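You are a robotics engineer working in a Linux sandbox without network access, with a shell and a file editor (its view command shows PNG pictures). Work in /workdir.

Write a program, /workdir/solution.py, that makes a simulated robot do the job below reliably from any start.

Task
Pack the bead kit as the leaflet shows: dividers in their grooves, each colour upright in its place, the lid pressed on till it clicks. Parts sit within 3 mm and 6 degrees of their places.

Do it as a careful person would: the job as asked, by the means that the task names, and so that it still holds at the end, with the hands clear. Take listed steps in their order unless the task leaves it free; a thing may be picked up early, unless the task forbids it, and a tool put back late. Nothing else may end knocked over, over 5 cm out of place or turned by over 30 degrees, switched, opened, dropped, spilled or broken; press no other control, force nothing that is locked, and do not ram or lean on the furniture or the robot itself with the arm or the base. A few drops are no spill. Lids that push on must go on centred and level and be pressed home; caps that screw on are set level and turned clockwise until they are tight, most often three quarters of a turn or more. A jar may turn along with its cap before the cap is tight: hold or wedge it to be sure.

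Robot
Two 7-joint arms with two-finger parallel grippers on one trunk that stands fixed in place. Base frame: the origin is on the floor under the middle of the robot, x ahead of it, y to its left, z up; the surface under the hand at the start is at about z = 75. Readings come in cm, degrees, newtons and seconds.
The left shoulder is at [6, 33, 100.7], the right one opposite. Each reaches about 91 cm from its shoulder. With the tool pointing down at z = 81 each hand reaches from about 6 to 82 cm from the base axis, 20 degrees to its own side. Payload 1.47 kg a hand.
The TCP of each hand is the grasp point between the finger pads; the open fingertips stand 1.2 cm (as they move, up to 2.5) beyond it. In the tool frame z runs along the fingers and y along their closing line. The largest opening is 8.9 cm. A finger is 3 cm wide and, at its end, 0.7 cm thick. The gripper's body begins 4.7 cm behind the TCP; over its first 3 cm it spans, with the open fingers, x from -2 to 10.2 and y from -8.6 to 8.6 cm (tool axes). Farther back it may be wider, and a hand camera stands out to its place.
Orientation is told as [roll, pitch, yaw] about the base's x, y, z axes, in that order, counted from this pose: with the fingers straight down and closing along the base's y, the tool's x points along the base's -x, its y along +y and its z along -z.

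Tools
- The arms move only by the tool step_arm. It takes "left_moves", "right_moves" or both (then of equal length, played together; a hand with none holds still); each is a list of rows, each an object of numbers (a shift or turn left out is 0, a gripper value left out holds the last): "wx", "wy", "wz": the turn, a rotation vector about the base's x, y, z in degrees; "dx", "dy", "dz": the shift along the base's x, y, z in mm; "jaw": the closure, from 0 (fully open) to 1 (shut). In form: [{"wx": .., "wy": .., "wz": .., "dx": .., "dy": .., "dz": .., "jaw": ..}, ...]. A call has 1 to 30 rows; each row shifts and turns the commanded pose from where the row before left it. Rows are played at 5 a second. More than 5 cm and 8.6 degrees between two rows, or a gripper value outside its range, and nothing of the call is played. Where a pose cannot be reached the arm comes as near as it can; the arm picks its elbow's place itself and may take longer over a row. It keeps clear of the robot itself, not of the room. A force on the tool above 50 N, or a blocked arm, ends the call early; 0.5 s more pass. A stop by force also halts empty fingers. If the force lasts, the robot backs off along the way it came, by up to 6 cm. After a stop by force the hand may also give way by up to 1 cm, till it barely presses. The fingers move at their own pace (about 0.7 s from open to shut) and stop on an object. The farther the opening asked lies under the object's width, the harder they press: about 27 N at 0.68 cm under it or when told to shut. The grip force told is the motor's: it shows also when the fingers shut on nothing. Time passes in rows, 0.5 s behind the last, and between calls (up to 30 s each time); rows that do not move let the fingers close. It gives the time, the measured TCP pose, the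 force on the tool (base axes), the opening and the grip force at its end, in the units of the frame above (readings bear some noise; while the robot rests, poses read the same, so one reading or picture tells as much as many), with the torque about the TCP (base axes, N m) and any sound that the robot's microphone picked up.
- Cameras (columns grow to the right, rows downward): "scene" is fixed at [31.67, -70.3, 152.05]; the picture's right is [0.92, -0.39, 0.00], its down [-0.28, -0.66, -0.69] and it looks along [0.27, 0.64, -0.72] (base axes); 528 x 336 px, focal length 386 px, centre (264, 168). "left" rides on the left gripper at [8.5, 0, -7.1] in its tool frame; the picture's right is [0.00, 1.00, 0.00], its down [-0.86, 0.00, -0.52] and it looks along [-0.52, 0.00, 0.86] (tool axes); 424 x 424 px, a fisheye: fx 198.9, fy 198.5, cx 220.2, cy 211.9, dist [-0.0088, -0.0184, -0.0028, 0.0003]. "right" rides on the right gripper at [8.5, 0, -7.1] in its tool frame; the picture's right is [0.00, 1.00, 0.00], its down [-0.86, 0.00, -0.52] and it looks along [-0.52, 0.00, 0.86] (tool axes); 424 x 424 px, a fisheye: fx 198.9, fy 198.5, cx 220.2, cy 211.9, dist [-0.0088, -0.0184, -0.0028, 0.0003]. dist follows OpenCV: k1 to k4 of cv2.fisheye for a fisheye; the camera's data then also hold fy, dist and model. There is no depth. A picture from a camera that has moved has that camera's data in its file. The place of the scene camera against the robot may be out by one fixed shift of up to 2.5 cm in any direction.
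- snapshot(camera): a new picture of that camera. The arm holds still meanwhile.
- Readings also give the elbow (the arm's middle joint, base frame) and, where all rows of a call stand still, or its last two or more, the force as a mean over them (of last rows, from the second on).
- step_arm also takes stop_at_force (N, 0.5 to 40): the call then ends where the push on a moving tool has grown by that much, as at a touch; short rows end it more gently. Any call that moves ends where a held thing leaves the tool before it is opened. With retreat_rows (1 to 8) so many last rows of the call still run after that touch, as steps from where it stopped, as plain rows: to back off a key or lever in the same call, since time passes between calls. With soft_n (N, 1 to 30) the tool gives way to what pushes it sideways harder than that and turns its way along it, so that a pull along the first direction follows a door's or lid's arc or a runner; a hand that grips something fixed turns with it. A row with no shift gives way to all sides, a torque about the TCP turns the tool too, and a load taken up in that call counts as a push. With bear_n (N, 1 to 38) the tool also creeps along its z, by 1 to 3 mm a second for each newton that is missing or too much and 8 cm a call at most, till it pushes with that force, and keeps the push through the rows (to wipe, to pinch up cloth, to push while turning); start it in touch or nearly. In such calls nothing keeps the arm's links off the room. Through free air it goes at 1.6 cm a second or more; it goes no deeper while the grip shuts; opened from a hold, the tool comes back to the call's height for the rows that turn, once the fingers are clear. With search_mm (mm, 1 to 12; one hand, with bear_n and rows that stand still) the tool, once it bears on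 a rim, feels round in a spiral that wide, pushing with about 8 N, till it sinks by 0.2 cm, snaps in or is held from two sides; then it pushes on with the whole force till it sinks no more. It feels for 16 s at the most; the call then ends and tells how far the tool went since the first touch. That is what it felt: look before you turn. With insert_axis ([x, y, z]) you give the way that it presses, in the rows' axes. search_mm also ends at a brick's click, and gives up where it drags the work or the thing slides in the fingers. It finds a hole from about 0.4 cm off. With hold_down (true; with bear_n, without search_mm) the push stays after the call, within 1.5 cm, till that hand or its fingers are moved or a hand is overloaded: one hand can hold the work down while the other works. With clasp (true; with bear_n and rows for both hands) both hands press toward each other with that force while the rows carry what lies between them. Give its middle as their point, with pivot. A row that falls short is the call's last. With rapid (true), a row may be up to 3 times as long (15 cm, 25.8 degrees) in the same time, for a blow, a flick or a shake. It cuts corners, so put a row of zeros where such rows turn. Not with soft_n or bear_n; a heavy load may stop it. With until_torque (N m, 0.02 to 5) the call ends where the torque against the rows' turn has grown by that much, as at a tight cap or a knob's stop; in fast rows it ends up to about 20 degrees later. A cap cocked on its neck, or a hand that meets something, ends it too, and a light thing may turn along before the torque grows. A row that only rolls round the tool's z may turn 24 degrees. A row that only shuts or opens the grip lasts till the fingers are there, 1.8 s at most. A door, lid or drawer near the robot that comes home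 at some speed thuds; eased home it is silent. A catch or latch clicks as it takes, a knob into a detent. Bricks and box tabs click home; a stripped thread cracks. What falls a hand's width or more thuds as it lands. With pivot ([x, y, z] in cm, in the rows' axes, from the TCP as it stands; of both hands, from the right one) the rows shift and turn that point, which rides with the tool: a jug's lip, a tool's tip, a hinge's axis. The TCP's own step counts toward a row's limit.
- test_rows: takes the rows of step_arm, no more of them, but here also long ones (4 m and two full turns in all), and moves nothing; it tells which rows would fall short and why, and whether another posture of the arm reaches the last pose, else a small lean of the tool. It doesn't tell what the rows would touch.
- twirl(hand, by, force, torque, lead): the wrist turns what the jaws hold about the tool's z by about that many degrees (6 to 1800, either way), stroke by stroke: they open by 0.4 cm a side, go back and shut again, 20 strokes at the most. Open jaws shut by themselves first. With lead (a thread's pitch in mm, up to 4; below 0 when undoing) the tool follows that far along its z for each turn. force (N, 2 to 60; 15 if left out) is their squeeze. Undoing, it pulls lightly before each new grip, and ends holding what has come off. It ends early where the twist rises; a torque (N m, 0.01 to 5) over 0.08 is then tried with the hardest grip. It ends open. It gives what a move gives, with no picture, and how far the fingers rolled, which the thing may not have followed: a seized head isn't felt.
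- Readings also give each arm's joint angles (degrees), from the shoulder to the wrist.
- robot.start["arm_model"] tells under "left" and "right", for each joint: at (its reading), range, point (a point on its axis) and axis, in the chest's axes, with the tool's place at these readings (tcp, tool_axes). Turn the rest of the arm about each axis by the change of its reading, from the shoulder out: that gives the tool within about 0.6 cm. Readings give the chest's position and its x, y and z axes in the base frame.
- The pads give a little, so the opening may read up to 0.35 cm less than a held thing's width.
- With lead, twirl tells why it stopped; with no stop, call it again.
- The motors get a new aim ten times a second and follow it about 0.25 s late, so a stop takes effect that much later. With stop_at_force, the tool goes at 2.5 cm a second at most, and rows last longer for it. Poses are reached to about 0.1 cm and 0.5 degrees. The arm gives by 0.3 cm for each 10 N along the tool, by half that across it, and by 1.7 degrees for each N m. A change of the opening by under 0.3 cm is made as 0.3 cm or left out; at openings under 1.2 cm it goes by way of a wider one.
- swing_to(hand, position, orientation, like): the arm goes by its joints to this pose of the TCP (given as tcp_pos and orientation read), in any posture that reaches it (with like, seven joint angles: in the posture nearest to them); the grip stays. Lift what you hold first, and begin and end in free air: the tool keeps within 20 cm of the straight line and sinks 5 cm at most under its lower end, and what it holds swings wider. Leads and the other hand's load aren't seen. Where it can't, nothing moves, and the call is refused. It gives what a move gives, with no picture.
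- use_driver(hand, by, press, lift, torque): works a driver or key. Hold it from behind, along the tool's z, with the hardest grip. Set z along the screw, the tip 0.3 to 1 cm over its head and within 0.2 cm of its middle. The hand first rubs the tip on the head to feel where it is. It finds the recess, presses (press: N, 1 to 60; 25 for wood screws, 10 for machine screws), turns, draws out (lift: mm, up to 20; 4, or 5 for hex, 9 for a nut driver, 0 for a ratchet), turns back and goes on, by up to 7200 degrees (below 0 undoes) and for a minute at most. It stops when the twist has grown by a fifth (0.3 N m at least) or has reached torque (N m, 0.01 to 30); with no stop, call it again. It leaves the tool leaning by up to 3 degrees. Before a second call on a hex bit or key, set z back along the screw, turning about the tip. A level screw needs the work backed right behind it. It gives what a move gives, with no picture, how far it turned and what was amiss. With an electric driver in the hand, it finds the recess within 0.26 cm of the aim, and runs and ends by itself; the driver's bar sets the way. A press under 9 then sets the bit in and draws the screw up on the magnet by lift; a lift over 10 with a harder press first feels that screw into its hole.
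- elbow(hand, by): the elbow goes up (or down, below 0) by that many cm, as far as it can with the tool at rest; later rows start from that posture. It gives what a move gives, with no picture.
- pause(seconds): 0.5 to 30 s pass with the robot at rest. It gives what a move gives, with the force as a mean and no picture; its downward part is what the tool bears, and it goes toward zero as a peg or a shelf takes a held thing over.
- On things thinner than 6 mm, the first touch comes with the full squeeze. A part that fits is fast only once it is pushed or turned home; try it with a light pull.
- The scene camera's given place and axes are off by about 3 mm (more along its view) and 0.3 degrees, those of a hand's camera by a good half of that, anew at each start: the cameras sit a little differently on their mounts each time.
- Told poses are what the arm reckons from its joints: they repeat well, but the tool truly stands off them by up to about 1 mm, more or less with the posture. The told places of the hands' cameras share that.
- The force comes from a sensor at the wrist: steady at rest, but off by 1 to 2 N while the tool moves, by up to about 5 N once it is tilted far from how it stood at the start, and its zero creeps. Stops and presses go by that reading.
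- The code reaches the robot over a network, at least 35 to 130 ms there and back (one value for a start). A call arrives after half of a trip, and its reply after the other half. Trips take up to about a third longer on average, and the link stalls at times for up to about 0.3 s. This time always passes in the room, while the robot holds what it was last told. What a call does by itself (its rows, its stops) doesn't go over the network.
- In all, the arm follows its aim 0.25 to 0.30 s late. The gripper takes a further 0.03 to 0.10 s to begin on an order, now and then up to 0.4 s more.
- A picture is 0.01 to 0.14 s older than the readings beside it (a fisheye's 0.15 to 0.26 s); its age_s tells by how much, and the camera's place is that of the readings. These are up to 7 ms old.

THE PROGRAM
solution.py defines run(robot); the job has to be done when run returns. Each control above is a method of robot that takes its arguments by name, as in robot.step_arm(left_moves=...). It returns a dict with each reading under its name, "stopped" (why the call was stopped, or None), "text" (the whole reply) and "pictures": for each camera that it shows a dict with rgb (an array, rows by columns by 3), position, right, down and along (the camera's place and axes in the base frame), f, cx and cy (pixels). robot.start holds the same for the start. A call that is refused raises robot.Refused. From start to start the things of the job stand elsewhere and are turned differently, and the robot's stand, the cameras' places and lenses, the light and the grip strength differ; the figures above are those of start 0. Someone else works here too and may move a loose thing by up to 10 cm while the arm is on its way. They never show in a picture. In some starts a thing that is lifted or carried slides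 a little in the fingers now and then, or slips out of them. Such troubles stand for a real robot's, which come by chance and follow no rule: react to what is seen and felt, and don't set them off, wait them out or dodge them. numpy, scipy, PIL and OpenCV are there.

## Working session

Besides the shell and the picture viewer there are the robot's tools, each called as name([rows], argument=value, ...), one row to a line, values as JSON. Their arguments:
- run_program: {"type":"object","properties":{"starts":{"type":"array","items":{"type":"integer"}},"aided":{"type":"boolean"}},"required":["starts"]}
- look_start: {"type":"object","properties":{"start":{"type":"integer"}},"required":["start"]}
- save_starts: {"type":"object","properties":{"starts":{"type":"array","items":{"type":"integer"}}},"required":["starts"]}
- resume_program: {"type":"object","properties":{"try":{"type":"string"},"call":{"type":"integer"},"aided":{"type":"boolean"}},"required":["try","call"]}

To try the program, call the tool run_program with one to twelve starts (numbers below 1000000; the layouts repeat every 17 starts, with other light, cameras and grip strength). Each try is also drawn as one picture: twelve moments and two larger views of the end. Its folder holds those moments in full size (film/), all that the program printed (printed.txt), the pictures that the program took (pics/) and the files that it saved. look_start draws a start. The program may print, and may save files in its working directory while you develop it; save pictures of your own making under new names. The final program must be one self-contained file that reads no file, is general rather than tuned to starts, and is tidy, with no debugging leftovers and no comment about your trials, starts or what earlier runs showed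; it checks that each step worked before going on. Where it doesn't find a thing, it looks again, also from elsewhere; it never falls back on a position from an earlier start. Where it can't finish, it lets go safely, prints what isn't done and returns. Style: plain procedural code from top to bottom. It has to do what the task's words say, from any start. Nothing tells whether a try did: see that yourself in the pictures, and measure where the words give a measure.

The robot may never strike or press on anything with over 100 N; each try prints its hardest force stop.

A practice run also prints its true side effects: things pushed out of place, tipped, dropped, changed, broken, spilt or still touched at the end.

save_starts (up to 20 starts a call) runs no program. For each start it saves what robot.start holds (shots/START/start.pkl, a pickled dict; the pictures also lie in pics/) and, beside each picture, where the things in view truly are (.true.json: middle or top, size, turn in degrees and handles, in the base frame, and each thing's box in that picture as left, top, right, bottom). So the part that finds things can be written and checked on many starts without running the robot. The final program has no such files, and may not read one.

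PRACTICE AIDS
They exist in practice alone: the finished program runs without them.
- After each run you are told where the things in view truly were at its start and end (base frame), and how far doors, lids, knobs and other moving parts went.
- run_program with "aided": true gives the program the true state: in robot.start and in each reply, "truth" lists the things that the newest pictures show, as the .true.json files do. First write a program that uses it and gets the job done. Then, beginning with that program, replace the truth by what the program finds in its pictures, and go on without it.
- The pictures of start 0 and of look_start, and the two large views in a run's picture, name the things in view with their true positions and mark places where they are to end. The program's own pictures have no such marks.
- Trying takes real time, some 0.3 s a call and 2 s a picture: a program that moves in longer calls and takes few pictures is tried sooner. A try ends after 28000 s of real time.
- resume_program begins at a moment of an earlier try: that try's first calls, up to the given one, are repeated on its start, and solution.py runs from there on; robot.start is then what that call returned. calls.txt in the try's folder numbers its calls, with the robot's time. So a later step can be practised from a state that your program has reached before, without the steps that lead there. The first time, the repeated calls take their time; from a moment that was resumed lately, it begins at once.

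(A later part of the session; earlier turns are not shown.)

View /workdir/tmp/scenes1.png

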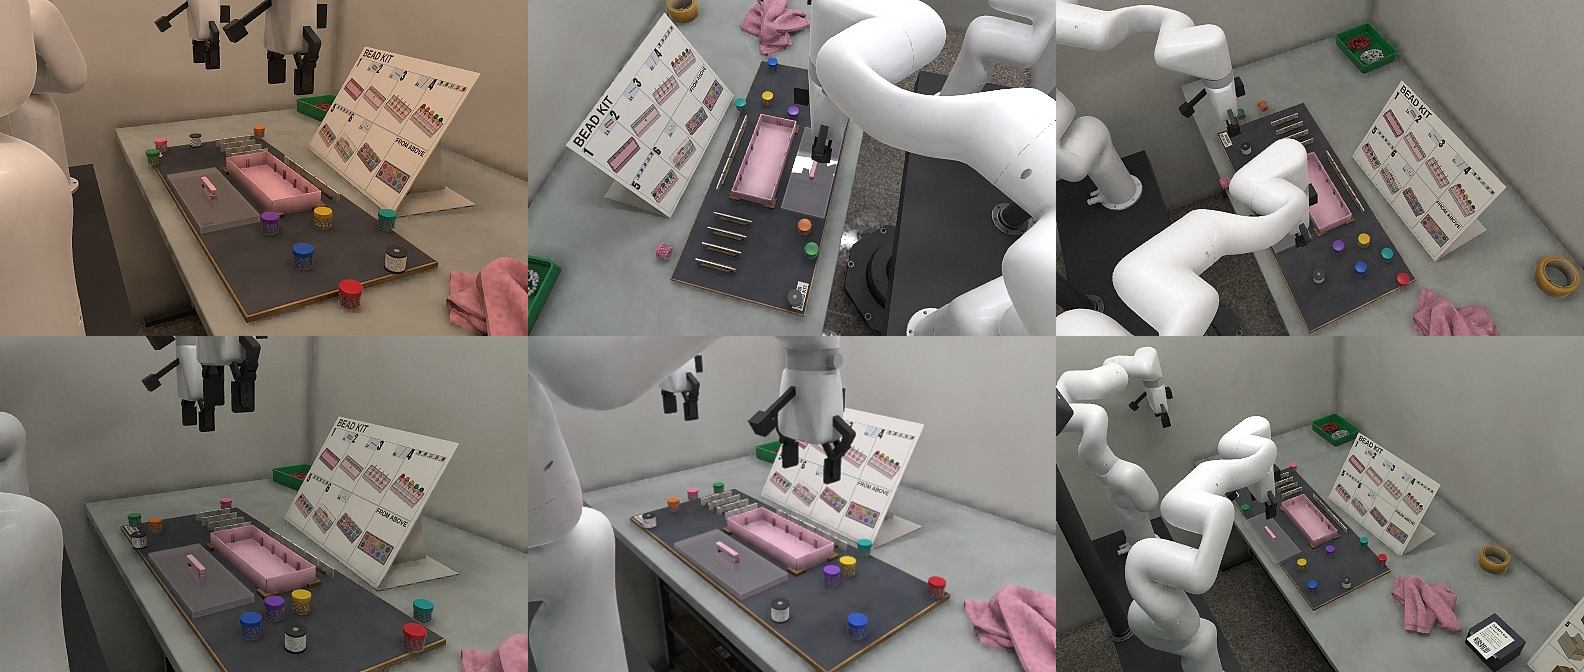

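View /workdir/tmp/scenes2.png

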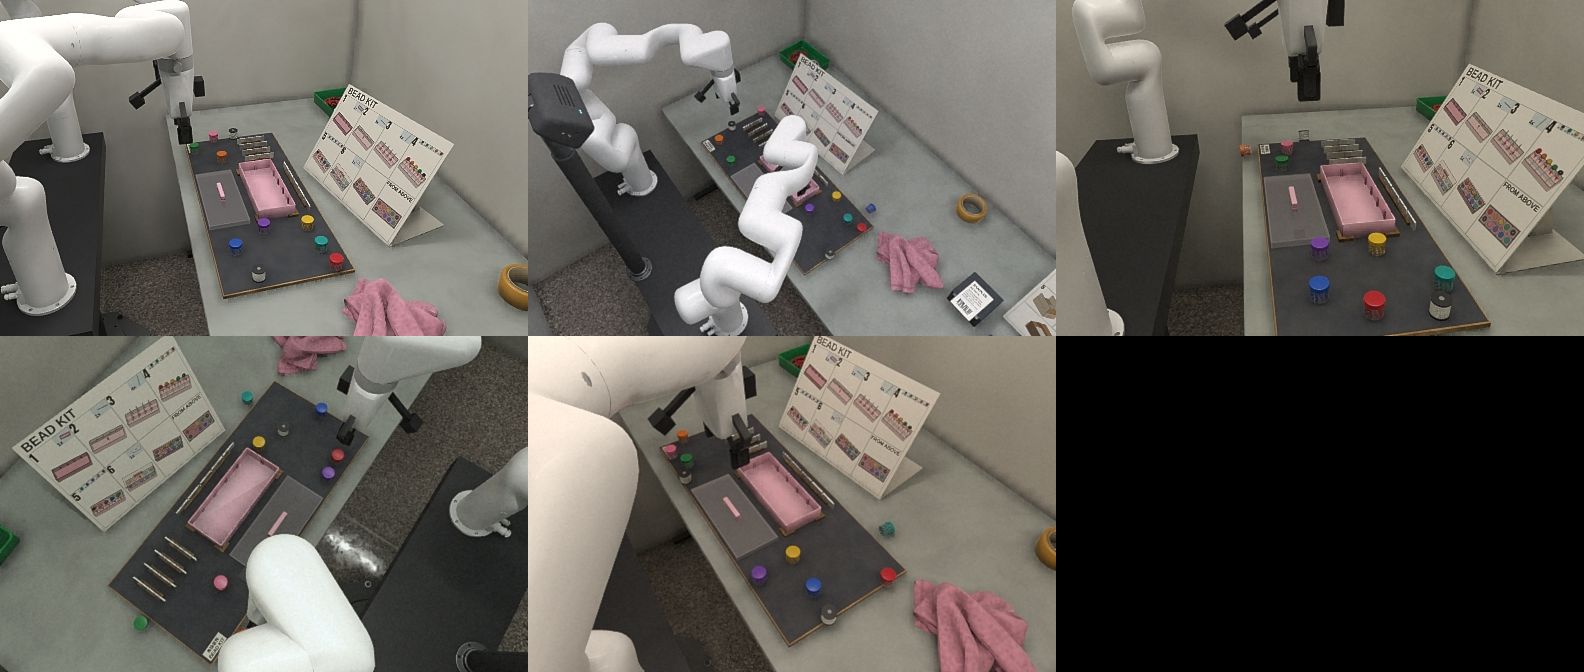

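View /workdir/runs/002_start1/pics/000_scene.png

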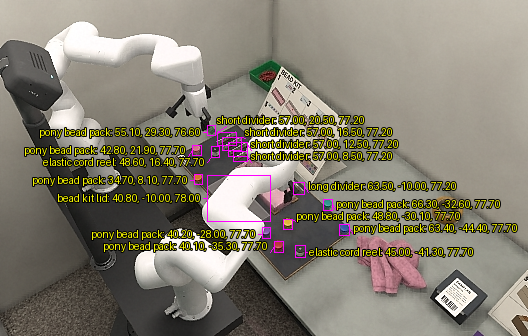

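```bash
cd /workdir; python3 -c "
import json,pickle
names='red orange yellow green reelA reelB pink purple blue teal'.split()
for i in range(17):
    th={}
    for c in ['scene','left','right']:
        for t in json.load(open(f'shots/{i}/pics/000_{c}.true.json'))['things']:
            th[(t['name'],tuple(t['centre']))]=t
    L=[t for t in th.values() if t['name']=='long divider'][0]['centre']
    k=0
    for (n,c),t in th.items():
        if 'pack' in n or 'reel' in n:
            if t['tilt']!=0 or c[2]!=77.7:
                print(i,names[k],c,'rel',round(c[0]-L[0]+10,1),round(c[1]-L[1],1),t['yaw'],t['tilt'],t['foot_top_z'],t['size'], {a:b for a,b in t.items() if a not in ('name','centre','yaw','tilt','foot_top_z','size','box')})
            k+=1
"
```

```text
0 green (64.9, 27.6, 76.5) rel 1.4 37.6 128.0 0 [75.0, 78.0] [3.2, 3.2, 3.0] {}
1 green (55.1, 29.3, 76.6) rel 1.6 39.3 -179.0 90 [74.7, 78.5] [3.2, 3.2, 3.0] {}
3 reelB (66.4, 33.4, 76.5) rel 7.9 38.4 -115.0 0 [75.0, 78.0] [3.2, 3.2, 3.0] {}
3 pink (54.4, 34.7, 76.6) rel -4.1 39.7 173.0 90 [74.7, 78.5] [3.2, 3.2, 3.0] {}
3 teal (75.0, -32.4, 76.5) rel 16.5 -27.4 -104.0 0 [75.0, 78.0] [3.2, 3.2, 3.0] {}
4 orange (47.0, 28.2, 76.5) rel -1.5 38.2 -28.0 0 [75.0, 78.0] [3.2, 3.2, 3.0] {}
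4 reelB (64.8, 22.8, 76.6) rel 16.3 32.8 92.0 90 [74.3, 78.8] [3.2, 3.2, 3.0] {}
4 blue (40.1, -50.1, 76.6) rel -8.4 -40.1 -4.0 90 [74.7, 78.5] [3.2, 3.2, 3.0] {}
4 teal (64.1, -39.2, 76.5) rel 15.6 -29.2 45.0 0 [75.0, 78.0] [3.2, 3.2, 3.0] {}
5 reelA (73.2, -20.9, 77.0) rel 14.7 -30.9 116.0 27 [74.7, 79.3] [3.2, 3.2, 3.0] {}
5 pink (51.0, 48.0, 76.5) rel -7.5 38.0 117.0 0 [75.0, 78.0] [3.2, 3.2, 3.0] {}
6 red (44.0, -27.9, 76.5) rel -4.5 -37.9 -51.0 0 [75.0, 78.0] [3.2, 3.2, 3.0] {}
7 pink (70.1, 30.3, 76.6) rel 16.6 30.3 -95.0 90 [74.3, 78.8] [3.2, 3.2, 3.0] {}
8 orange (58.0, 44.8, 76.6) rel -0.5 39.8 2.0 90 [74.3, 78.8] [3.2, 3.2, 3.0] {}
8 green (49.7, 44.7, 76.6) rel -8.8 39.7 177.0 90 [74.3, 78.8] [3.2, 3.2, 3.0] {}
8 pink (35.9, 20.7, 76.6) rel -22.6 15.7 95.0 90 [74.3, 78.8] [3.2, 3.2, 3.0] {}
9 teal (63.8, -29.1, 76.5) rel 15.3 -29.1 115.0 0 [75.0, 78.0] [3.2, 3.2, 3.0] {}
10 pink (54.0, 28.4, 76.5) rel 0.5 38.4 -71.0 0 [75.0, 78.0] [3.2, 3.2, 3.0] {}
13 blue (70.0, -29.8, 76.6) rel 16.5 -29.8 92.0 90 [74.7, 78.5] [3.2, 3.2, 3.0] {}
14 orange (31.2, 26.1, 76.6) rel -22.3 31.1 92.0 91 [74.3, 78.8] [3.2, 3.2, 3.0] {}
14 reelB (48.2, 32.7, 77.0) rel -5.3 37.7 -58.0 28 [74.7, 79.4] [3.2, 3.2, 3.0] {}
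15 orange (37.8, 26.3, 77.0) rel -20.7 26.3 66.0 28 [74.7, 79.3] [3.2, 3.2, 3.0] {}
15 green (58.6, 37.7, 76.5) rel 0.1 37.7 79.0 0 [75.0, 78.0] [3.2, 3.2, 3.0] {}
15 reelB (37.8, 17.3, 77.0) rel -20.7 17.3 -140.0 28 [74.6, 79.4] [3.2, 3.2, 3.0] {}
15 teal (74.0, -26.2, 76.5) rel 15.5 -26.2 106.0 0 [75.0, 78.0] [3.2, 3.2, 3.0] {}
16 teal (70.2, -24.7, 76.6) rel 16.7 -24.7 83.0 90 [74.7, 78.5] [3.2, 3.2, 3.0] {}
```

```bash
cd /workdir
cat > solution.py <<'EOF'
import numpy as np, pickle
from scipy.spatial.transform import Rotation as Rot

def run(robot):
    st = robot.start
    print([t for t in st.get('truth', [])][:3])
    state = dict(st)
    def go(hand, pos, rpy=(0,0,0), jaw=None):
        p0 = np.array(state[hand+'_tcp_pos']); R0 = Rot.from_euler('xyz', state[hand+'_orientation'], degrees=True)
        R1 = Rot.from_euler('xyz', rpy, degrees=True)
        d = (np.array(pos)-p0)*10; w = (R1*R0.inv()).as_rotvec(degrees=True)
        n = int(max(1, np.ceil(np.linalg.norm(d)/35), np.ceil(np.linalg.norm(w)/8)))
        row = dict(dx=d[0]/n, dy=d[1]/n, dz=d[2]/n, wx=w[0]/n, wy=w[1]/n, wz=w[2]/n)
        if jaw is not None: row['jaw'] = jaw
        r = robot.step_arm(**{hand+'_moves': [row]*n})
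        state.update(r)
        print(hand, pos, rpy, '->', r[hand+'_tcp_pos'], r[hand+'_orientation'], r['stopped'], list(r.get('pictures', {})), r['time_s'])
        return r
    k = [0]
    def snap(c):
        r = robot.snapshot(camera=c)
        pickle.dump(r, open(f'snap{k[0]:02d}.pkl', 'wb')); k[0] += 1
        return r
    X, Y = 63.5, -10
    r = go('left', (40, 35, 105))
    print(r['text']); print(r.keys())
    go('right', (X-5, Y, 100))
    r = snap('right'); print(r['text']); print(r.keys())
    go('right', (X-2, Y, 96), (0,-25,0))
    snap('right')
    go('right', (X-2, Y-8, 88), (0,-25,0))
    snap('right')
    snap('scene')
    go('right', (X-10, Y, 92), (0,20,0))
    snap('right')
    go('right', (X-8, Y, 85), (0,0,0))
    snap('right')
    go('right', (X-8, Y-8, 84), (0,0,0))
    snap('right')
    go('right', (X-8, Y+8, 84), (0,0,0))
    snap('right')
    go('right', (X-8, Y+8, 100), (0,0,0))
    go('right', (40, -30, 100), (0,0,0))
    go('left', (X-6, Y+24, 86))
    snap('left')
    go('left', (X-6, Y+16, 86), (0,0,60))
    snap('left')
    go('left', (X-6, Y+16, 100), (0,0,0))
EOF
```

```text
(no output)
```

run_program(starts=[1], aided=true)

```text
start 1: the program ran to its end; ended at 27 s after 23 calls; force stops 0; side effects: none; picture: runs/003_start1/film.png
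truly, at the start (base frame, cm): long divider middle [63.5, -10.0, 77.2], turned -90.0 degrees; short divider middle [57.0, 8.5, 77.2], turned 0.0 degrees; short divider middle [57.0, 12.5, 77.2], turned 0.0 degrees; short divider middle [57.0, 16.5, 77.2], turned 0.0 degrees; short divider middle [57.0, 20.5, 77.2], turned 0.0 degrees; pony bead pack middle [40.1, -35.3, 77.7], turned -19.0 degrees; pony bead pack middle [34.7, 8.1, 77.7], turned -96.0 degrees; pony bead pack middle [48.8, -30.1, 77.7], turned 10.0 degrees; pony bead pack middle [55.1, 29.3, 76.6], turned -179.0 degrees; elastic cord reel middle [45.0, -41.3, 77.7], turned -145.0 degrees; elastic cord reel middle [48.6, 16.4, 77.7], turned -162.0 degrees; pony bead pack middle [42.8, 21.9, 77.7], turned 164.0 degrees; pony bead pack middle [40.2, -28.0, 77.7], turned 63.0 degrees; pony bead pack middle [63.4, -44.4, 77.7], turned 20.0 degrees; pony bead pack middle [66.3, -32.6, 77.7], turned -58.0 degrees; bead kit lid middle [40.8, -10.0, 78.0], turned -90.0 degrees
truly, at the end (base frame, cm): long divider middle [63.5, -10.0, 77.2], turned -90.0 degrees; short divider middle [57.0, 8.5, 77.2], turned 0.0 degrees; short divider middle [57.0, 12.5, 77.2], turned 0.0 degrees; short divider middle [57.0, 16.5, 77.2], turned 0.0 degrees; short divider middle [57.0, 20.5, 77.2], turned 0.0 degrees; pony bead pack middle [40.1, -35.3, 77.7], turned -19.0 degrees; pony bead pack middle [34.7, 8.1, 77.7], turned -96.0 degrees; pony bead pack middle [48.8, -30.1, 77.7], turned 10.0 degrees; pony bead pack middle [55.1, 29.3, 76.6], turned -179.0 degrees; elastic cord reel middle [45.0, -41.3, 77.7], turned -145.0 degrees; elastic cord reel middle [48.6, 16.4, 77.7], turned -162.0 degrees; pony bead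 pack middle [42.8, 21.9, 77.7], turned 164.0 degrees; pony bead pack middle [40.2, -28.0, 77.7], turned 63.0 degrees; pony bead pack middle [63.4, -44.4, 77.7], turned 20.0 degrees; pony bead pack middle [66.3, -32.6, 77.7], turned -58.0 degrees; bead kit lid middle [40.8, -10.0, 78.0], turned -90.0 degrees
 divider', 'centre': [57.0, 12.5, 77.2], 'size': [9.7, 0.2, 2.0], 'yaw': 0.0, 'tilt': 0, 'foot_top_z': [76.2, 78.2]}]
left (40, 35, 105) (0, 0, 0) -> [39.98, 34.96, 104.98] [-0.2, 0.0, 0.0] None [] 2.2
time_s: 2.2
left_tcp_pos: [39.98, 34.96, 104.98]
left_orientation: [-0.2, 0.0, 0.0]
left_wrist_force: [-0.1, -0.1, 0.0]
left_moment: [0.02, -0.02, 0.0]
left_opening: 8.87
left_grip_force: 0.0
left_joint angles: [25.7, -29.9, -22.8, 128.8, -11.2, 79.3, -172.2]
left_elbow: [-2.5, 39.31, 128.51]
right_tcp_pos: [42.65, -31.02, 103.66]
right_orientation: [0.0, 0.0, 0.0]
right_wrist_force: [0.1, 0.1, -0.3]
right_moment: [-0.01, 0.02, 0.0]
right_opening: 8.87
right_grip_force: 0.0
right_joint angles: [63.5, -35.3, -46.7, 125.7, -25.2, 81.1, -153.3]
right_elbow: [3.19, -47.2, 126.69]
left joints allow a turn about the tool's z of: [70.0, -360.0]
chest position: [-0.01, -0.0, 100.69]
chest axes: [[1.0, 0.0, 0.0], [0.0, 1.0, 0.0], [0.0, 0.0, 1.0]]
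dict_keys(['stopped', 'text', 'time_s', 'left_tcp_pos', 'left_orientation', 'left_wrist_force', 'left_moment', 'left_opening', 'left_grip_force', 'left_joint angles', 'left_elbow', 'right_tcp_pos', 'right_orientation', 'right_wrist_force', 'right_moment', 'right_opening', 'right_grip_force', 'right_joint angles', 'right_elbow', "left joints allow a turn about the tool's z of", 'chest position', 'chest axes', 'truth', 'pictures'])
right (58.5, -10, 100) (0, 0, 0) -> [58.47, -10.01, 100.07] [0.0, 0.0, 0.1] None [] 5.2
taken
dict_keys(['stopped', 'text', 'taken', 'truth', 'pictures'])
right (61.5, -10, 96) (0, -25, 0) -> [61.48, -10.02, 95.88] [-0.1, -25.1, 0.0] None [] 7.4
right (61.5, -18, 88) (0, -25, 0) -> [61.54, -17.98, 87.98] [-0.1, -25.2, 0.0] None [] 9.0
right (53.5, -10, 92) (0, 20, 0) -> [53.49, -9.92, 92.03] [0.3, 20.3, 0.1] None [] 11.1
right (55.5, -10, 85) (0, 0, 0) -> [55.55, -10.15, 85.12] [-0.1, 0.1, -0.2] None [] 12.3
right (55.5, -18, 84) (0, 0, 0) -> [55.47, -17.98, 83.94] [0.4, -0.2, 0.1] None [] 13.6
right (55.5, -2, 84) (0, 0, 0) -> [55.52, -1.93, 84.02] [-0.2, 0.1, 0.1] None [] 15.2
right (55.5, -2, 100) (0, 0, 0) -> [55.44, -1.99, 99.99] [-0.1, -0.1, -0.3] None [] 16.9
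right (40, -30, 100) (0, 0, 0) -> [40.1, -30.03, 99.92] [-0.2, -0.1, 0.2] None [] 19.5
left (57.5, 14, 86) (0, 0, 0) -> [57.5, 13.94, 85.87] [0.1, 0.1, 0.0] None [] 22.2
left (57.5, 6, 86) (0, 0, 60) -> [57.53, 6.11, 86.15] [0.1, -0.2, 60.1] None [] 24.4
left (57.5, 6, 100) (0, 0, 0) -> [57.48, 6.03, 99.91] [0.0, 0.1, -0.2] None [] 26.7
```

```bash
cd /workdir; ls runs/003_start1 runs/003_start1/*/; cat runs/003_start1/calls.txt | head -30; python3 -c "
import cv2,glob,numpy as np
fs=sorted(glob.glob('runs/003_start1/pics/*.png')); print(fs)
"
```

```text
runs/003_start1:
calls.txt
film
film.png
pics
printed.txt
snap00.pkl
snap01.pkl
snap02.pkl
snap03.pkl
snap04.pkl
snap05.pkl
snap06.pkl
snap07.pkl
snap08.pkl
snap09.pkl
solution.py

runs/003_start1/film/:
00_0s.png
01_0s.png
02_5s.png
03_5s.png
04_9s.png
05_9s.png
06_15s.png
07_15s.png
08_22s.png
09_22s.png
10_27s.png
11_27s.png

runs/003_start1/pics/:
000_left.json
000_left.png
000_right.json
000_right.png
000_scene.json
000_scene.png
004_right.json
004_right.png
006_right.json
006_right.png
008_right.json
008_right.png
009_scene.json
009_scene.png
011_right.json
011_right.png
013_right.json
013_right.png
015_right.json
015_right.png
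018_right.json
018_right.png
023_left.json
023_left.png
025_left.json
025_left.png
1 2.2 s step_arm
2 5.2 s step_arm
3 5.2 s snapshot
4 7.4 s step_arm
5 7.4 s snapshot
6 9.0 s step_arm
7 9.0 s snapshot
8 9.1 s snapshot
9 11.1 s step_arm
10 11.1 s snapshot
11 12.3 s step_arm
12 12.4 s snapshot
13 13.6 s step_arm
14 13.6 s snapshot
15 15.2 s step_arm
16 15.3 s snapshot
17 16.9 s step_arm
18 19.5 s step_arm
19 22.2 s step_arm
20 22.3 s snapshot
21 24.4 s step_arm
22 24.5 s snapshot
23 26.7 s step_arm
['runs/003_start1/pics/000_left.png', 'runs/003_start1/pics/000_right.png', 'runs/003_start1/pics/000_scene.png', 'runs/003_start1/pics/004_right.png', 'runs/003_start1/pics/006_right.png', 'runs/003_start1/pics/008_right.png', 'runs/003_start1/pics/009_scene.png', 'runs/003_start1/pics/011_right.png', 'runs/003_start1/pics/013_right.png', 'runs/003_start1/pics/015_right.png', 'runs/003_start1/pics/018_right.png', 'runs/003_start1/pics/023_left.png', 'runs/003_start1/pics/025_left.png']
```

View /workdir/runs/003_start1/film.png

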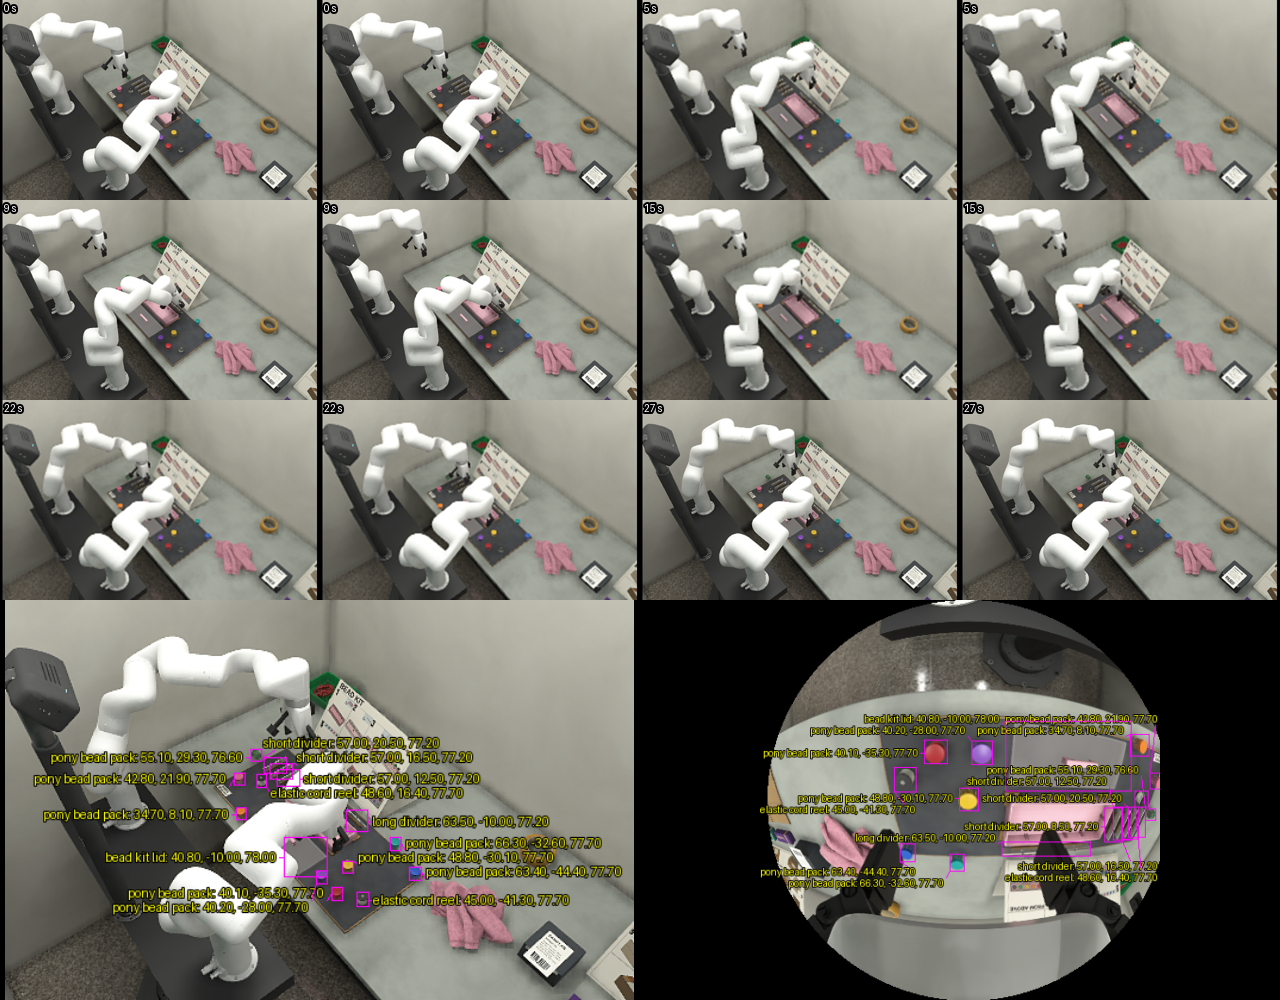

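```bash
cd /workdir; cat > tmp/mont.py <<'EOF'
import cv2,sys,numpy as np
# usage: mont.py out scale cols files...
out,sc,cols=sys.argv[1],float(sys.argv[2]),int(sys.argv[3])
ims=[cv2.resize(cv2.imread(f),None,fx=sc,fy=sc,interpolation=cv2.INTER_CUBIC) for f in sys.argv[4:]]
for im,f in zip(ims,sys.argv[4:]): cv2.putText(im,f.split('/')[-1],(2,14),0,0.5,(0,255,255),1)
H=max(i.shape[0] for i in ims);W=max(i.shape[1] for i in ims)
ims=[cv2.copyMakeBorder(i,0,H-i.shape[0],0,W-i.shape[1],0) for i in ims]
while len(ims)%cols: ims.append(np.zeros_like(ims[0]))
cv2.imwrite(out,np.vstack([np.hstack(ims[i:i+cols]) for i in range(0,len(ims),cols)]))
EOF
P=runs/003_start1/pics; python3 -c "
import cv2,numpy as np
a=cv2.imread('$P/006_right.png')[::-1,::-1];b=cv2.imread('$P/008_right.png')[::-1,::-1]
cv2.imwrite('tmp/a.png',np.hstack([cv2.resize(x[60:330,70:340],None,fx=3,fy=3,interpolation=cv2.INTER_CUBIC) for x in (a,b)]))"
python3 tmp/mont.py tmp/b.png 1.8 2 $P/011_right.png $P/013_right.png $P/015_right.png $P/018_right.png;  python3 tmp/mont.py tmp/c.png 1.9 2 $P/023_left.png $P/025_left.png
```

```text
(no output)
```

View /workdir/tmp/a.png

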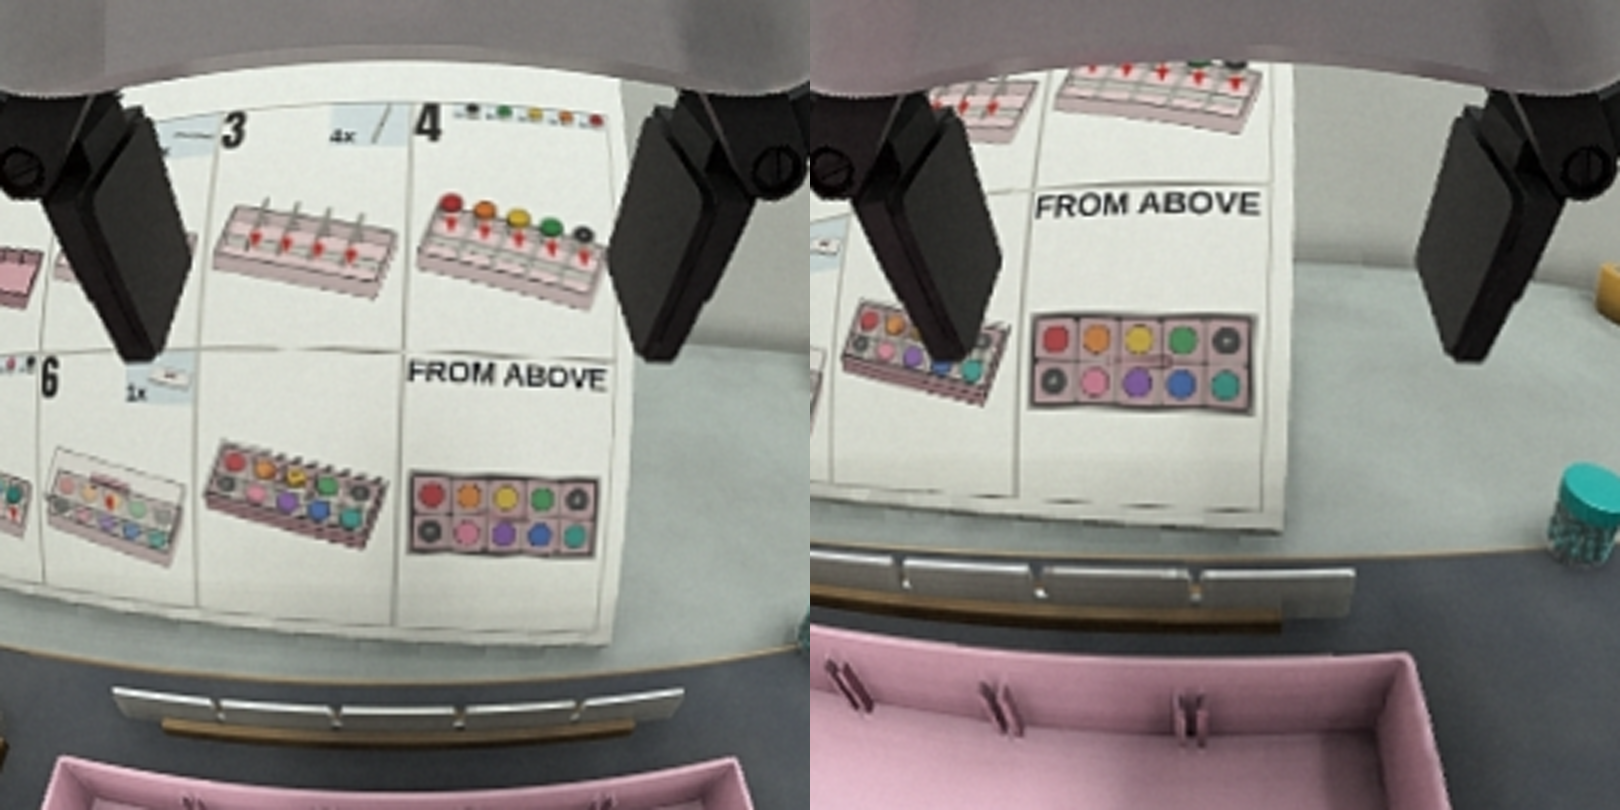

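View /workdir/tmp/b.png

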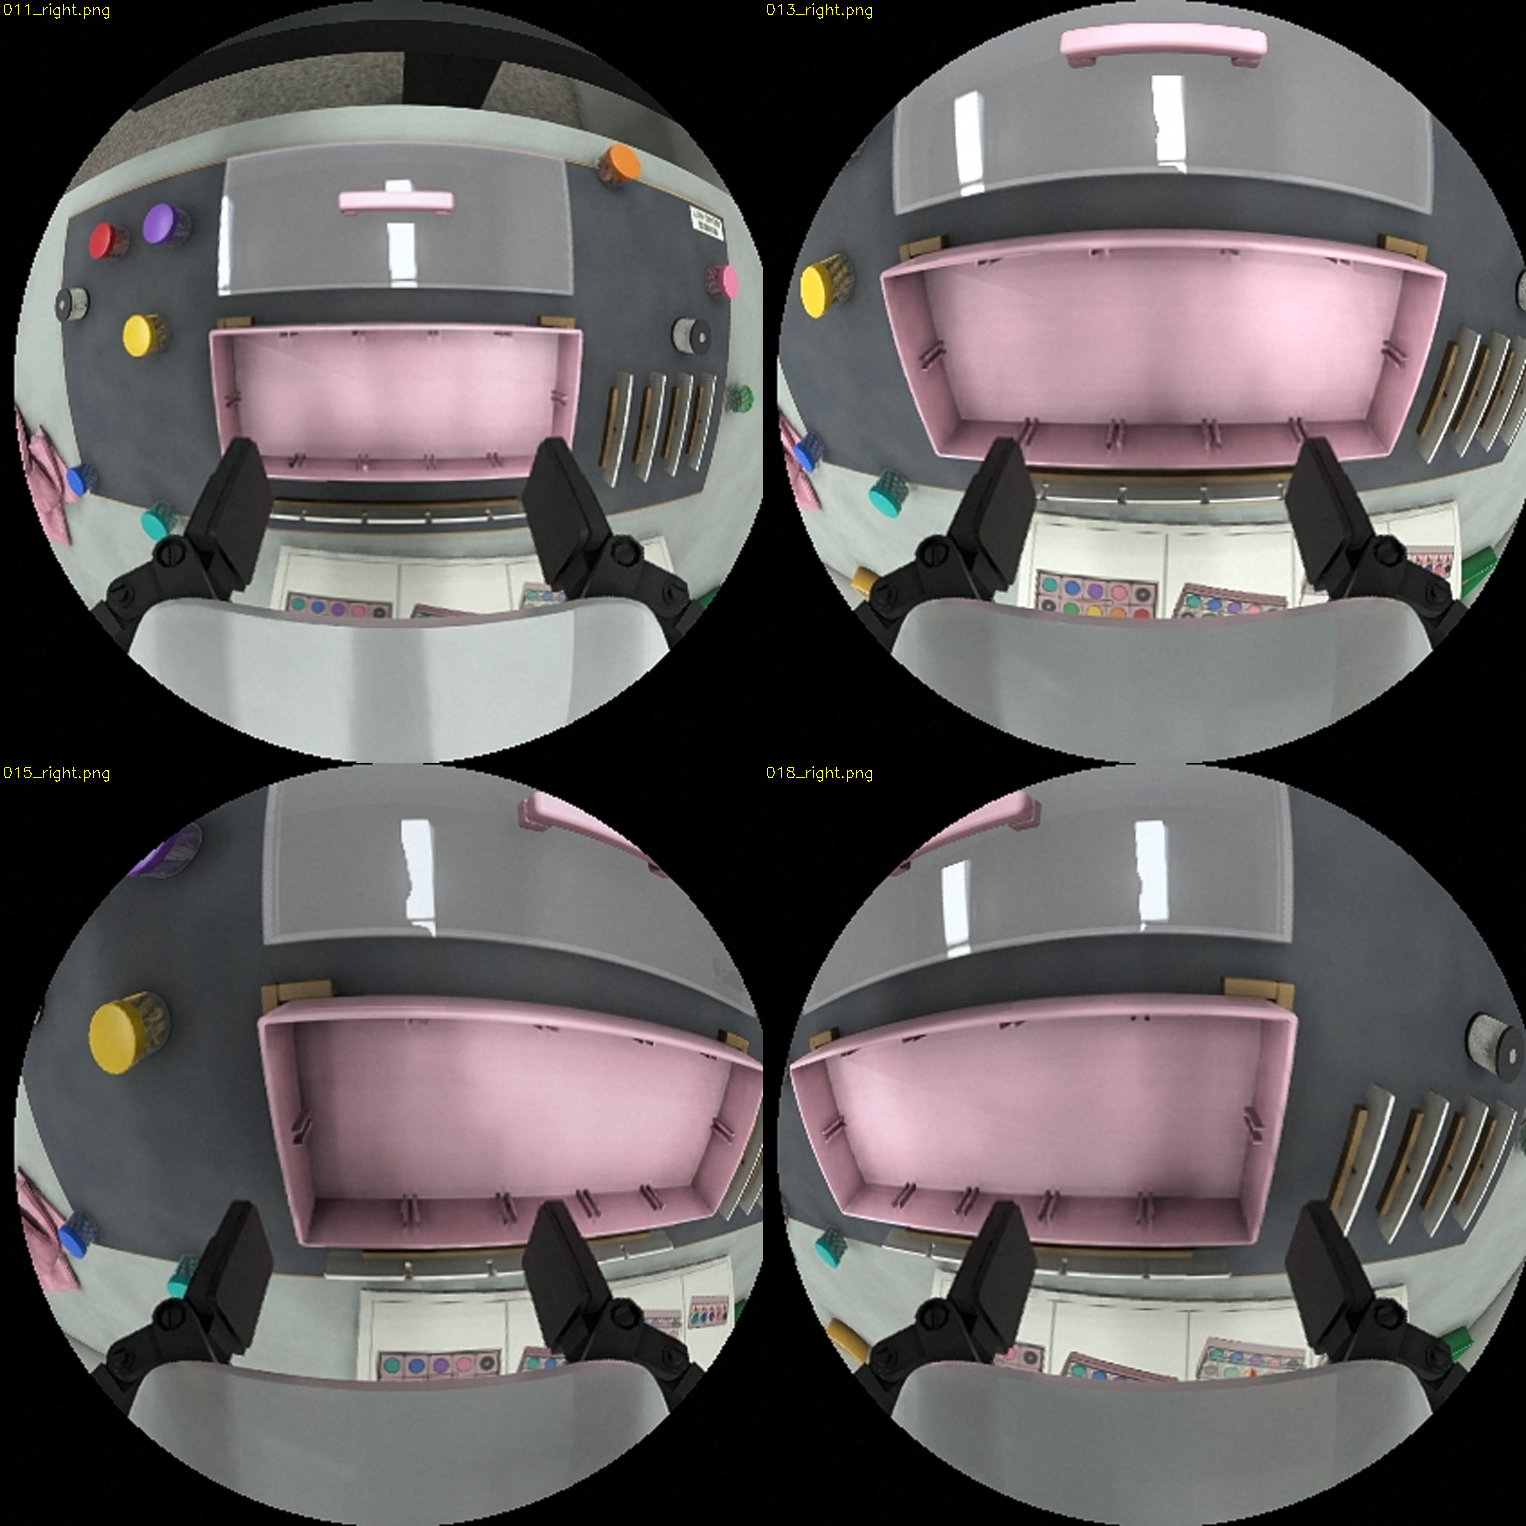

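View /workdir/tmp/c.png

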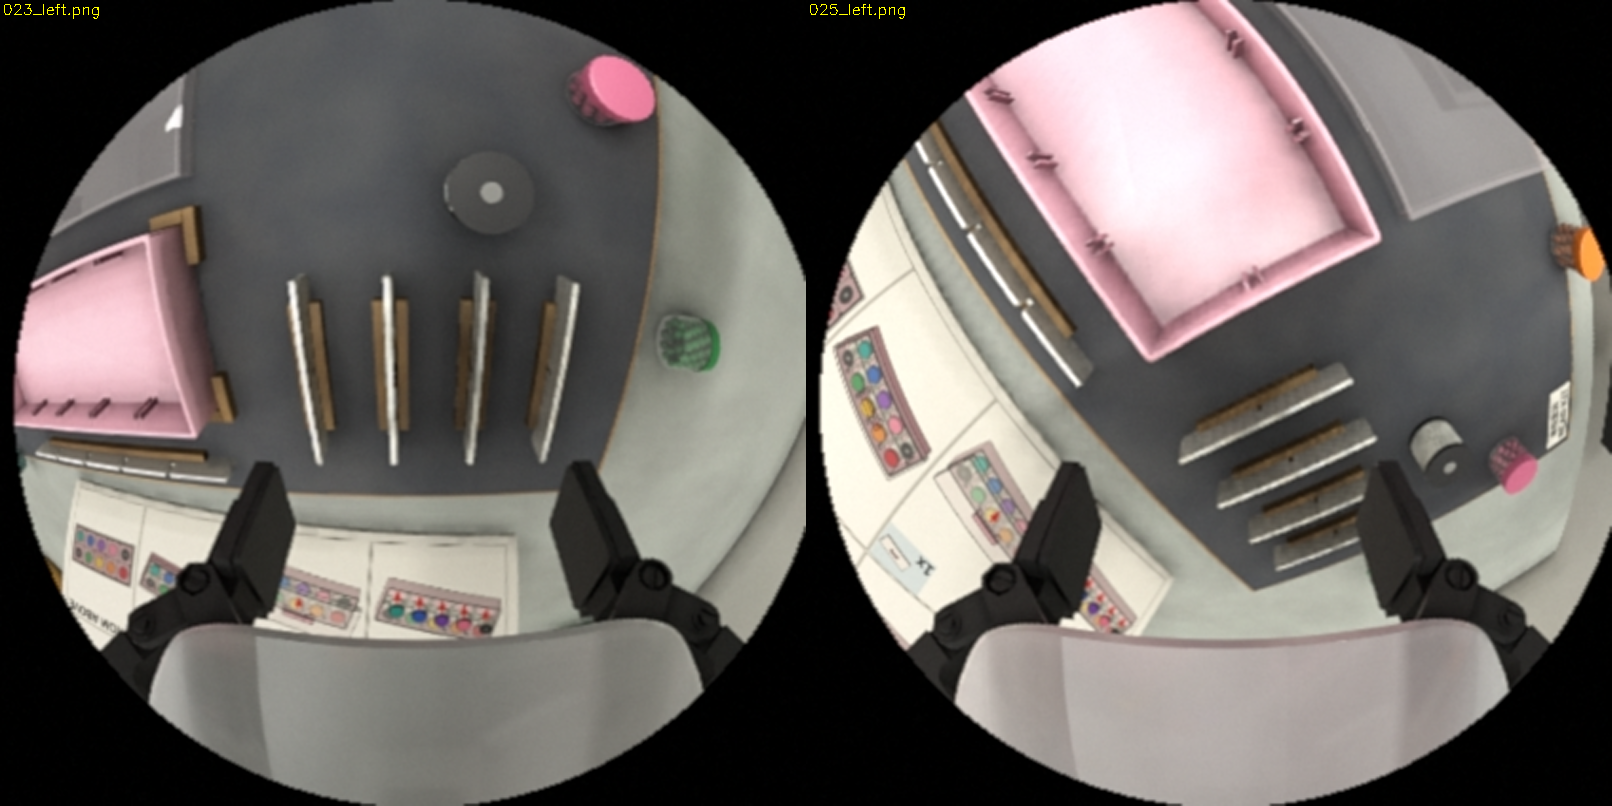

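```bash
cd /workdir
cat > tmp/cam.py <<'EOF'
import numpy as np, cv2, json, glob
def load(f):
    f=f.replace('.png','').replace('.json','')
    p=json.load(open(f+'.json'))
    p={k:(np.array(v) if isinstance(v,list) else v) for k,v in p.items()}
    p['rgb']=cv2.imread(f+'.png')[:,:,::-1].copy()
    return p
def proj(p,P):
    P=np.asarray(P,float)-p['position']
    x,y,z=P@p['right'],P@p['down'],P@p['along']
    if p.get('model')=='fisheye':
        r=np.hypot(x,y)+1e-12; t=np.arctan2(r,z); k=p['dist']; t2=t*t
        d=t*(1+t2*(k[0]+t2*(k[1]+t2*(k[2]+t2*k[3]))))
        return np.stack([p['cx']+p['f']*d*x/r,p['cy']+p['fy']*d*y/r],-1)
    return np.stack([p['cx']+p['f']*x/z,p['cy']+p['f']*y/z],-1)
def ray(p,uv):
    uv=np.asarray(uv,float)
    a=(uv[...,0]-p['cx'])/p['f']; b=(uv[...,1]-p['cy'])/p.get('fy',p['f'])
    if p.get('model')=='fisheye':
        d=np.hypot(a,b)+1e-12; t=d.copy(); k=p['dist']
        for _ in range(12):
            t2=t*t; t=d/(1+t2*(k[0]+t2*(k[1]+t2*(k[2]+t2*k[3]))))
        v=np.stack([np.sin(t)*a/d,np.sin(t)*b/d,np.cos(t)],-1)
    else: v=np.stack([a,b,np.ones_like(a)],-1)
    v=v@np.array([p['right'],p['down'],p['along']]); return v/np.linalg.norm(v,axis=-1,keepdims=True)
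def onz(p,uv,z):
    v=ray(p,uv); return p['position']+v*((z-p['position'][2])/v[...,2])[...,None]
def plane(p,o,eu,ev,w,h,s):
    u,v=np.meshgrid(np.arange(int(w*s))/s,np.arange(int(h*s))/s)
    P=np.array(o,float)+u[...,None]*np.array(eu,float)+v[...,None]*np.array(ev,float)
    uv=proj(p,P).astype(np.float32)
    return cv2.remap(p['rgb'],uv[...,0],uv[...,1],cv2.INTER_CUBIC)
def top(p,x0,x1,y0,y1,z,s=20,grid=0):
    # picture: up=+x, left=+y
    im=plane(p,(x1,y1,z),(0,-1,0),(-1,0,0),y1-y0,x1-x0,s)
    if grid:
        for x in np.arange(np.ceil(x0/grid)*grid,x1,grid):
            r=int(round((x1-x)*s)); cv2.line(im,(0,r),(12,r),(255,255,0),1); cv2.putText(im,'%g'%x,(14,r+4),0,0.4,(255,255,0),1)
        for y in np.arange(np.ceil(y0/grid)*grid,y1,grid):
            c=int(round((y1-y)*s)); cv2.line(im,(c,0),(c,12),(255,255,0),1); cv2.putText(im,'%g'%y,(c-8,24),0,0.4,(255,255,0),1)
    return im
def save(f,im): cv2.imwrite(f,np.ascontiguousarray(im[:,:,::-1]))
def tri(ps,uvs):
    A=np.zeros((3,3));b=np.zeros(3)
    for p,uv in zip(ps,uvs):
        v=ray(p,np.array(uv,float)); M=np.eye(3)-np.outer(v,v); A+=M; b+=M@p['position']
    return np.linalg.solve(A,b)
EOF
cd tmp; python3 -c "
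from cam import *
P='../runs/003_start1/pics/'
a,b,c,d,e,f,g=[load(P+n) for n in ('011_right','013_right','015_right','018_right','023_left','025_left','008_right')]
s=1.8
def q(x,y,ox=0,oy=0): return ((x-ox)/s-0.2,(y-oy)/s-0.2)
print('near right rim',tri([a,b,c],[q(210,331),q(881,273,763),q(259,1019,0,763)]))
print('near left rim',tri([a,b,d],[q(583,331),q(1447,273,763),q(1298,1015,763,763)]))
print('far right rim',tri([b,c],[q(940,457,763),q(299,1245,0,763)]))
print('far left rim',tri([b,d],[q(1392,457,763),q(1258,1243,763,763)]))
print('floor far right',tri([b,c],[q(964,420,763),q(316,1195,0,763)]))
print('leaflet bottom right',tri([b,c],[q(1037,511,763),q(362,1289,0,763)]))
print('lid far right',tri([a,b,c],[q(219,295),q(896,214,763),q(264,944,0,763)]))
print('handle',tri([a,b],[q(340,200),q(1062,40,763)]),tri([a,b],[q(453,200),q(1266,40,763)]))
"
```

```text
near right rim [ 48.75522615 -22.19860756  79.87847407]
near left rim [48.73884662  2.71549925 79.82058893]
far right rim [ 59.40910271 -22.50297575  79.59842048]
far left rim [59.05622797  2.77494313 80.01129085]
floor far right [ 58.97279876 -22.13222485  76.46052175]
leaflet bottom right [ 70.67765189 -20.5705805   74.01306731]
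lid far right [ 46.23529211 -22.67031174  77.57440453]
handle [ 40.58375565 -13.35101633  79.53730753] [40.27748841 -6.09259286 78.87682022]
```

```bash
cd /workdir; cat > tmp/base.py <<'EOF'
import numpy as np, pickle
from scipy.spatial.transform import Rotation as Rot
S = {}
def call(name, **kw):
    r = getattr(S['robot'], name)(**kw)
    S.update({k: v for k, v in r.items()})
    return r
def pose(hand):
    return np.array(S[hand+'_tcp_pos']), Rot.from_euler('xyz', S[hand+'_orientation'], degrees=True)
def show(hand, tag=''):
    print(tag, hand[0], S[hand+'_tcp_pos'], S[hand+'_orientation'], 'F', S[hand+'_wrist_force'], 'M', S[hand+'_moment'], 'op', S[hand+'_opening'], S[hand+'_grip_force'], 't', S['time_s'], S['stopped'] or '', [l for l in S['text'].split('\n') if 'sound' in l or 'hear' in l])
def go(hand, pos, rpy=(0,0,0), jaw=None, step=35, hold=0, tag='', **kw):
    p0, R0 = pose(hand)
    R1 = Rot.from_euler('xyz', rpy, degrees=True)
    d = (np.array(pos)-p0)*10; w = (R1*R0.inv()).as_rotvec(degrees=True)
    n = int(max(1, np.ceil(np.linalg.norm(d)/step), np.ceil(np.linalg.norm(w)/8)))
    row = dict(dx=d[0]/n, dy=d[1]/n, dz=d[2]/n, wx=w[0]/n, wy=w[1]/n, wz=w[2]/n)
    if jaw is not None: row['jaw'] = jaw
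    r = call('step_arm', **{hand+'_moves': [row]*n+[dict(dx=0)]*hold}, **kw)
    show(hand, '%s go %s %s:' % (tag, np.round(pos,2).tolist(), rpy))
    return r
def rel(hand, n=1, tag='', kw={}, **row):
    r = call('step_arm', **{hand+'_moves': [row or dict(dx=0)]*n}, **kw)
    show(hand, '%s rel %s x%d:' % (tag, row, n))
    return r
def snap(c):
    return S['robot'].snapshot(camera=c)
def init(robot):
    S.update(robot.start); S['robot'] = robot
EOF
cat tmp/base.py > solution.py; cat >> solution.py <<'EOF'
def run(robot):
    init(robot)
    X, Y = 63.5, -10
    h='right'
    go('left', (35, 38, 105))
    go(h, (52, -38, 90))
    rel(h); rel(h); rel(h,3)
    rel(h,dx=0.5); rel(h,dx=0.5); rel(h,dy=0.3); rel(h,dy=0.3); rel(h,wz=0.2); rel(h,wz=0.2); rel(h,wz=-0.2); rel(h,dx=-0.5);rel(h,dx=-0.5)
    for i in range(3): go(h, (52, -38, 90))
    for j in (0.3,0.5,0.6,0.7,0.8,0.9,1.0):
        rel(h,jaw=j)
    snap(h)
    for j in (1.0,0.6):
        go(h,(55,-37,81),jaw=j,hold=2)
        rel(h,20,dz=-2,kw=dict(stop_at_force=3))
        print(S['text'])
        rel(h,2)
        rel(h,dz=1)
        rel(h,dz=10)
    go(h,(55,-37,90),jaw=0)
    go(h,(X-1,Y-7.35,86),(0,-30,0),hold=2); snap(h)
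    go(h,(X-2,Y-7.35,83.5),(0,-40,0),hold=2); snap(h)
    go(h,(X-2,Y-7.35,90),(0,0,0))
    for yaw in (45,90,135,180,-45,-90,-135):
        r=robot.test_rows(right_moves=[dict(wz=yaw)]); print(yaw,r['text'],[k for k in r])
    for yaw in (45,90,135,180,-45,-90,-135):
        r=robot.test_rows(left_moves=[dict(dx=200,dy=-100,dz=-200),dict(wz=yaw)]); print(yaw,r['text'])
EOF
```

```text
(no output)
```

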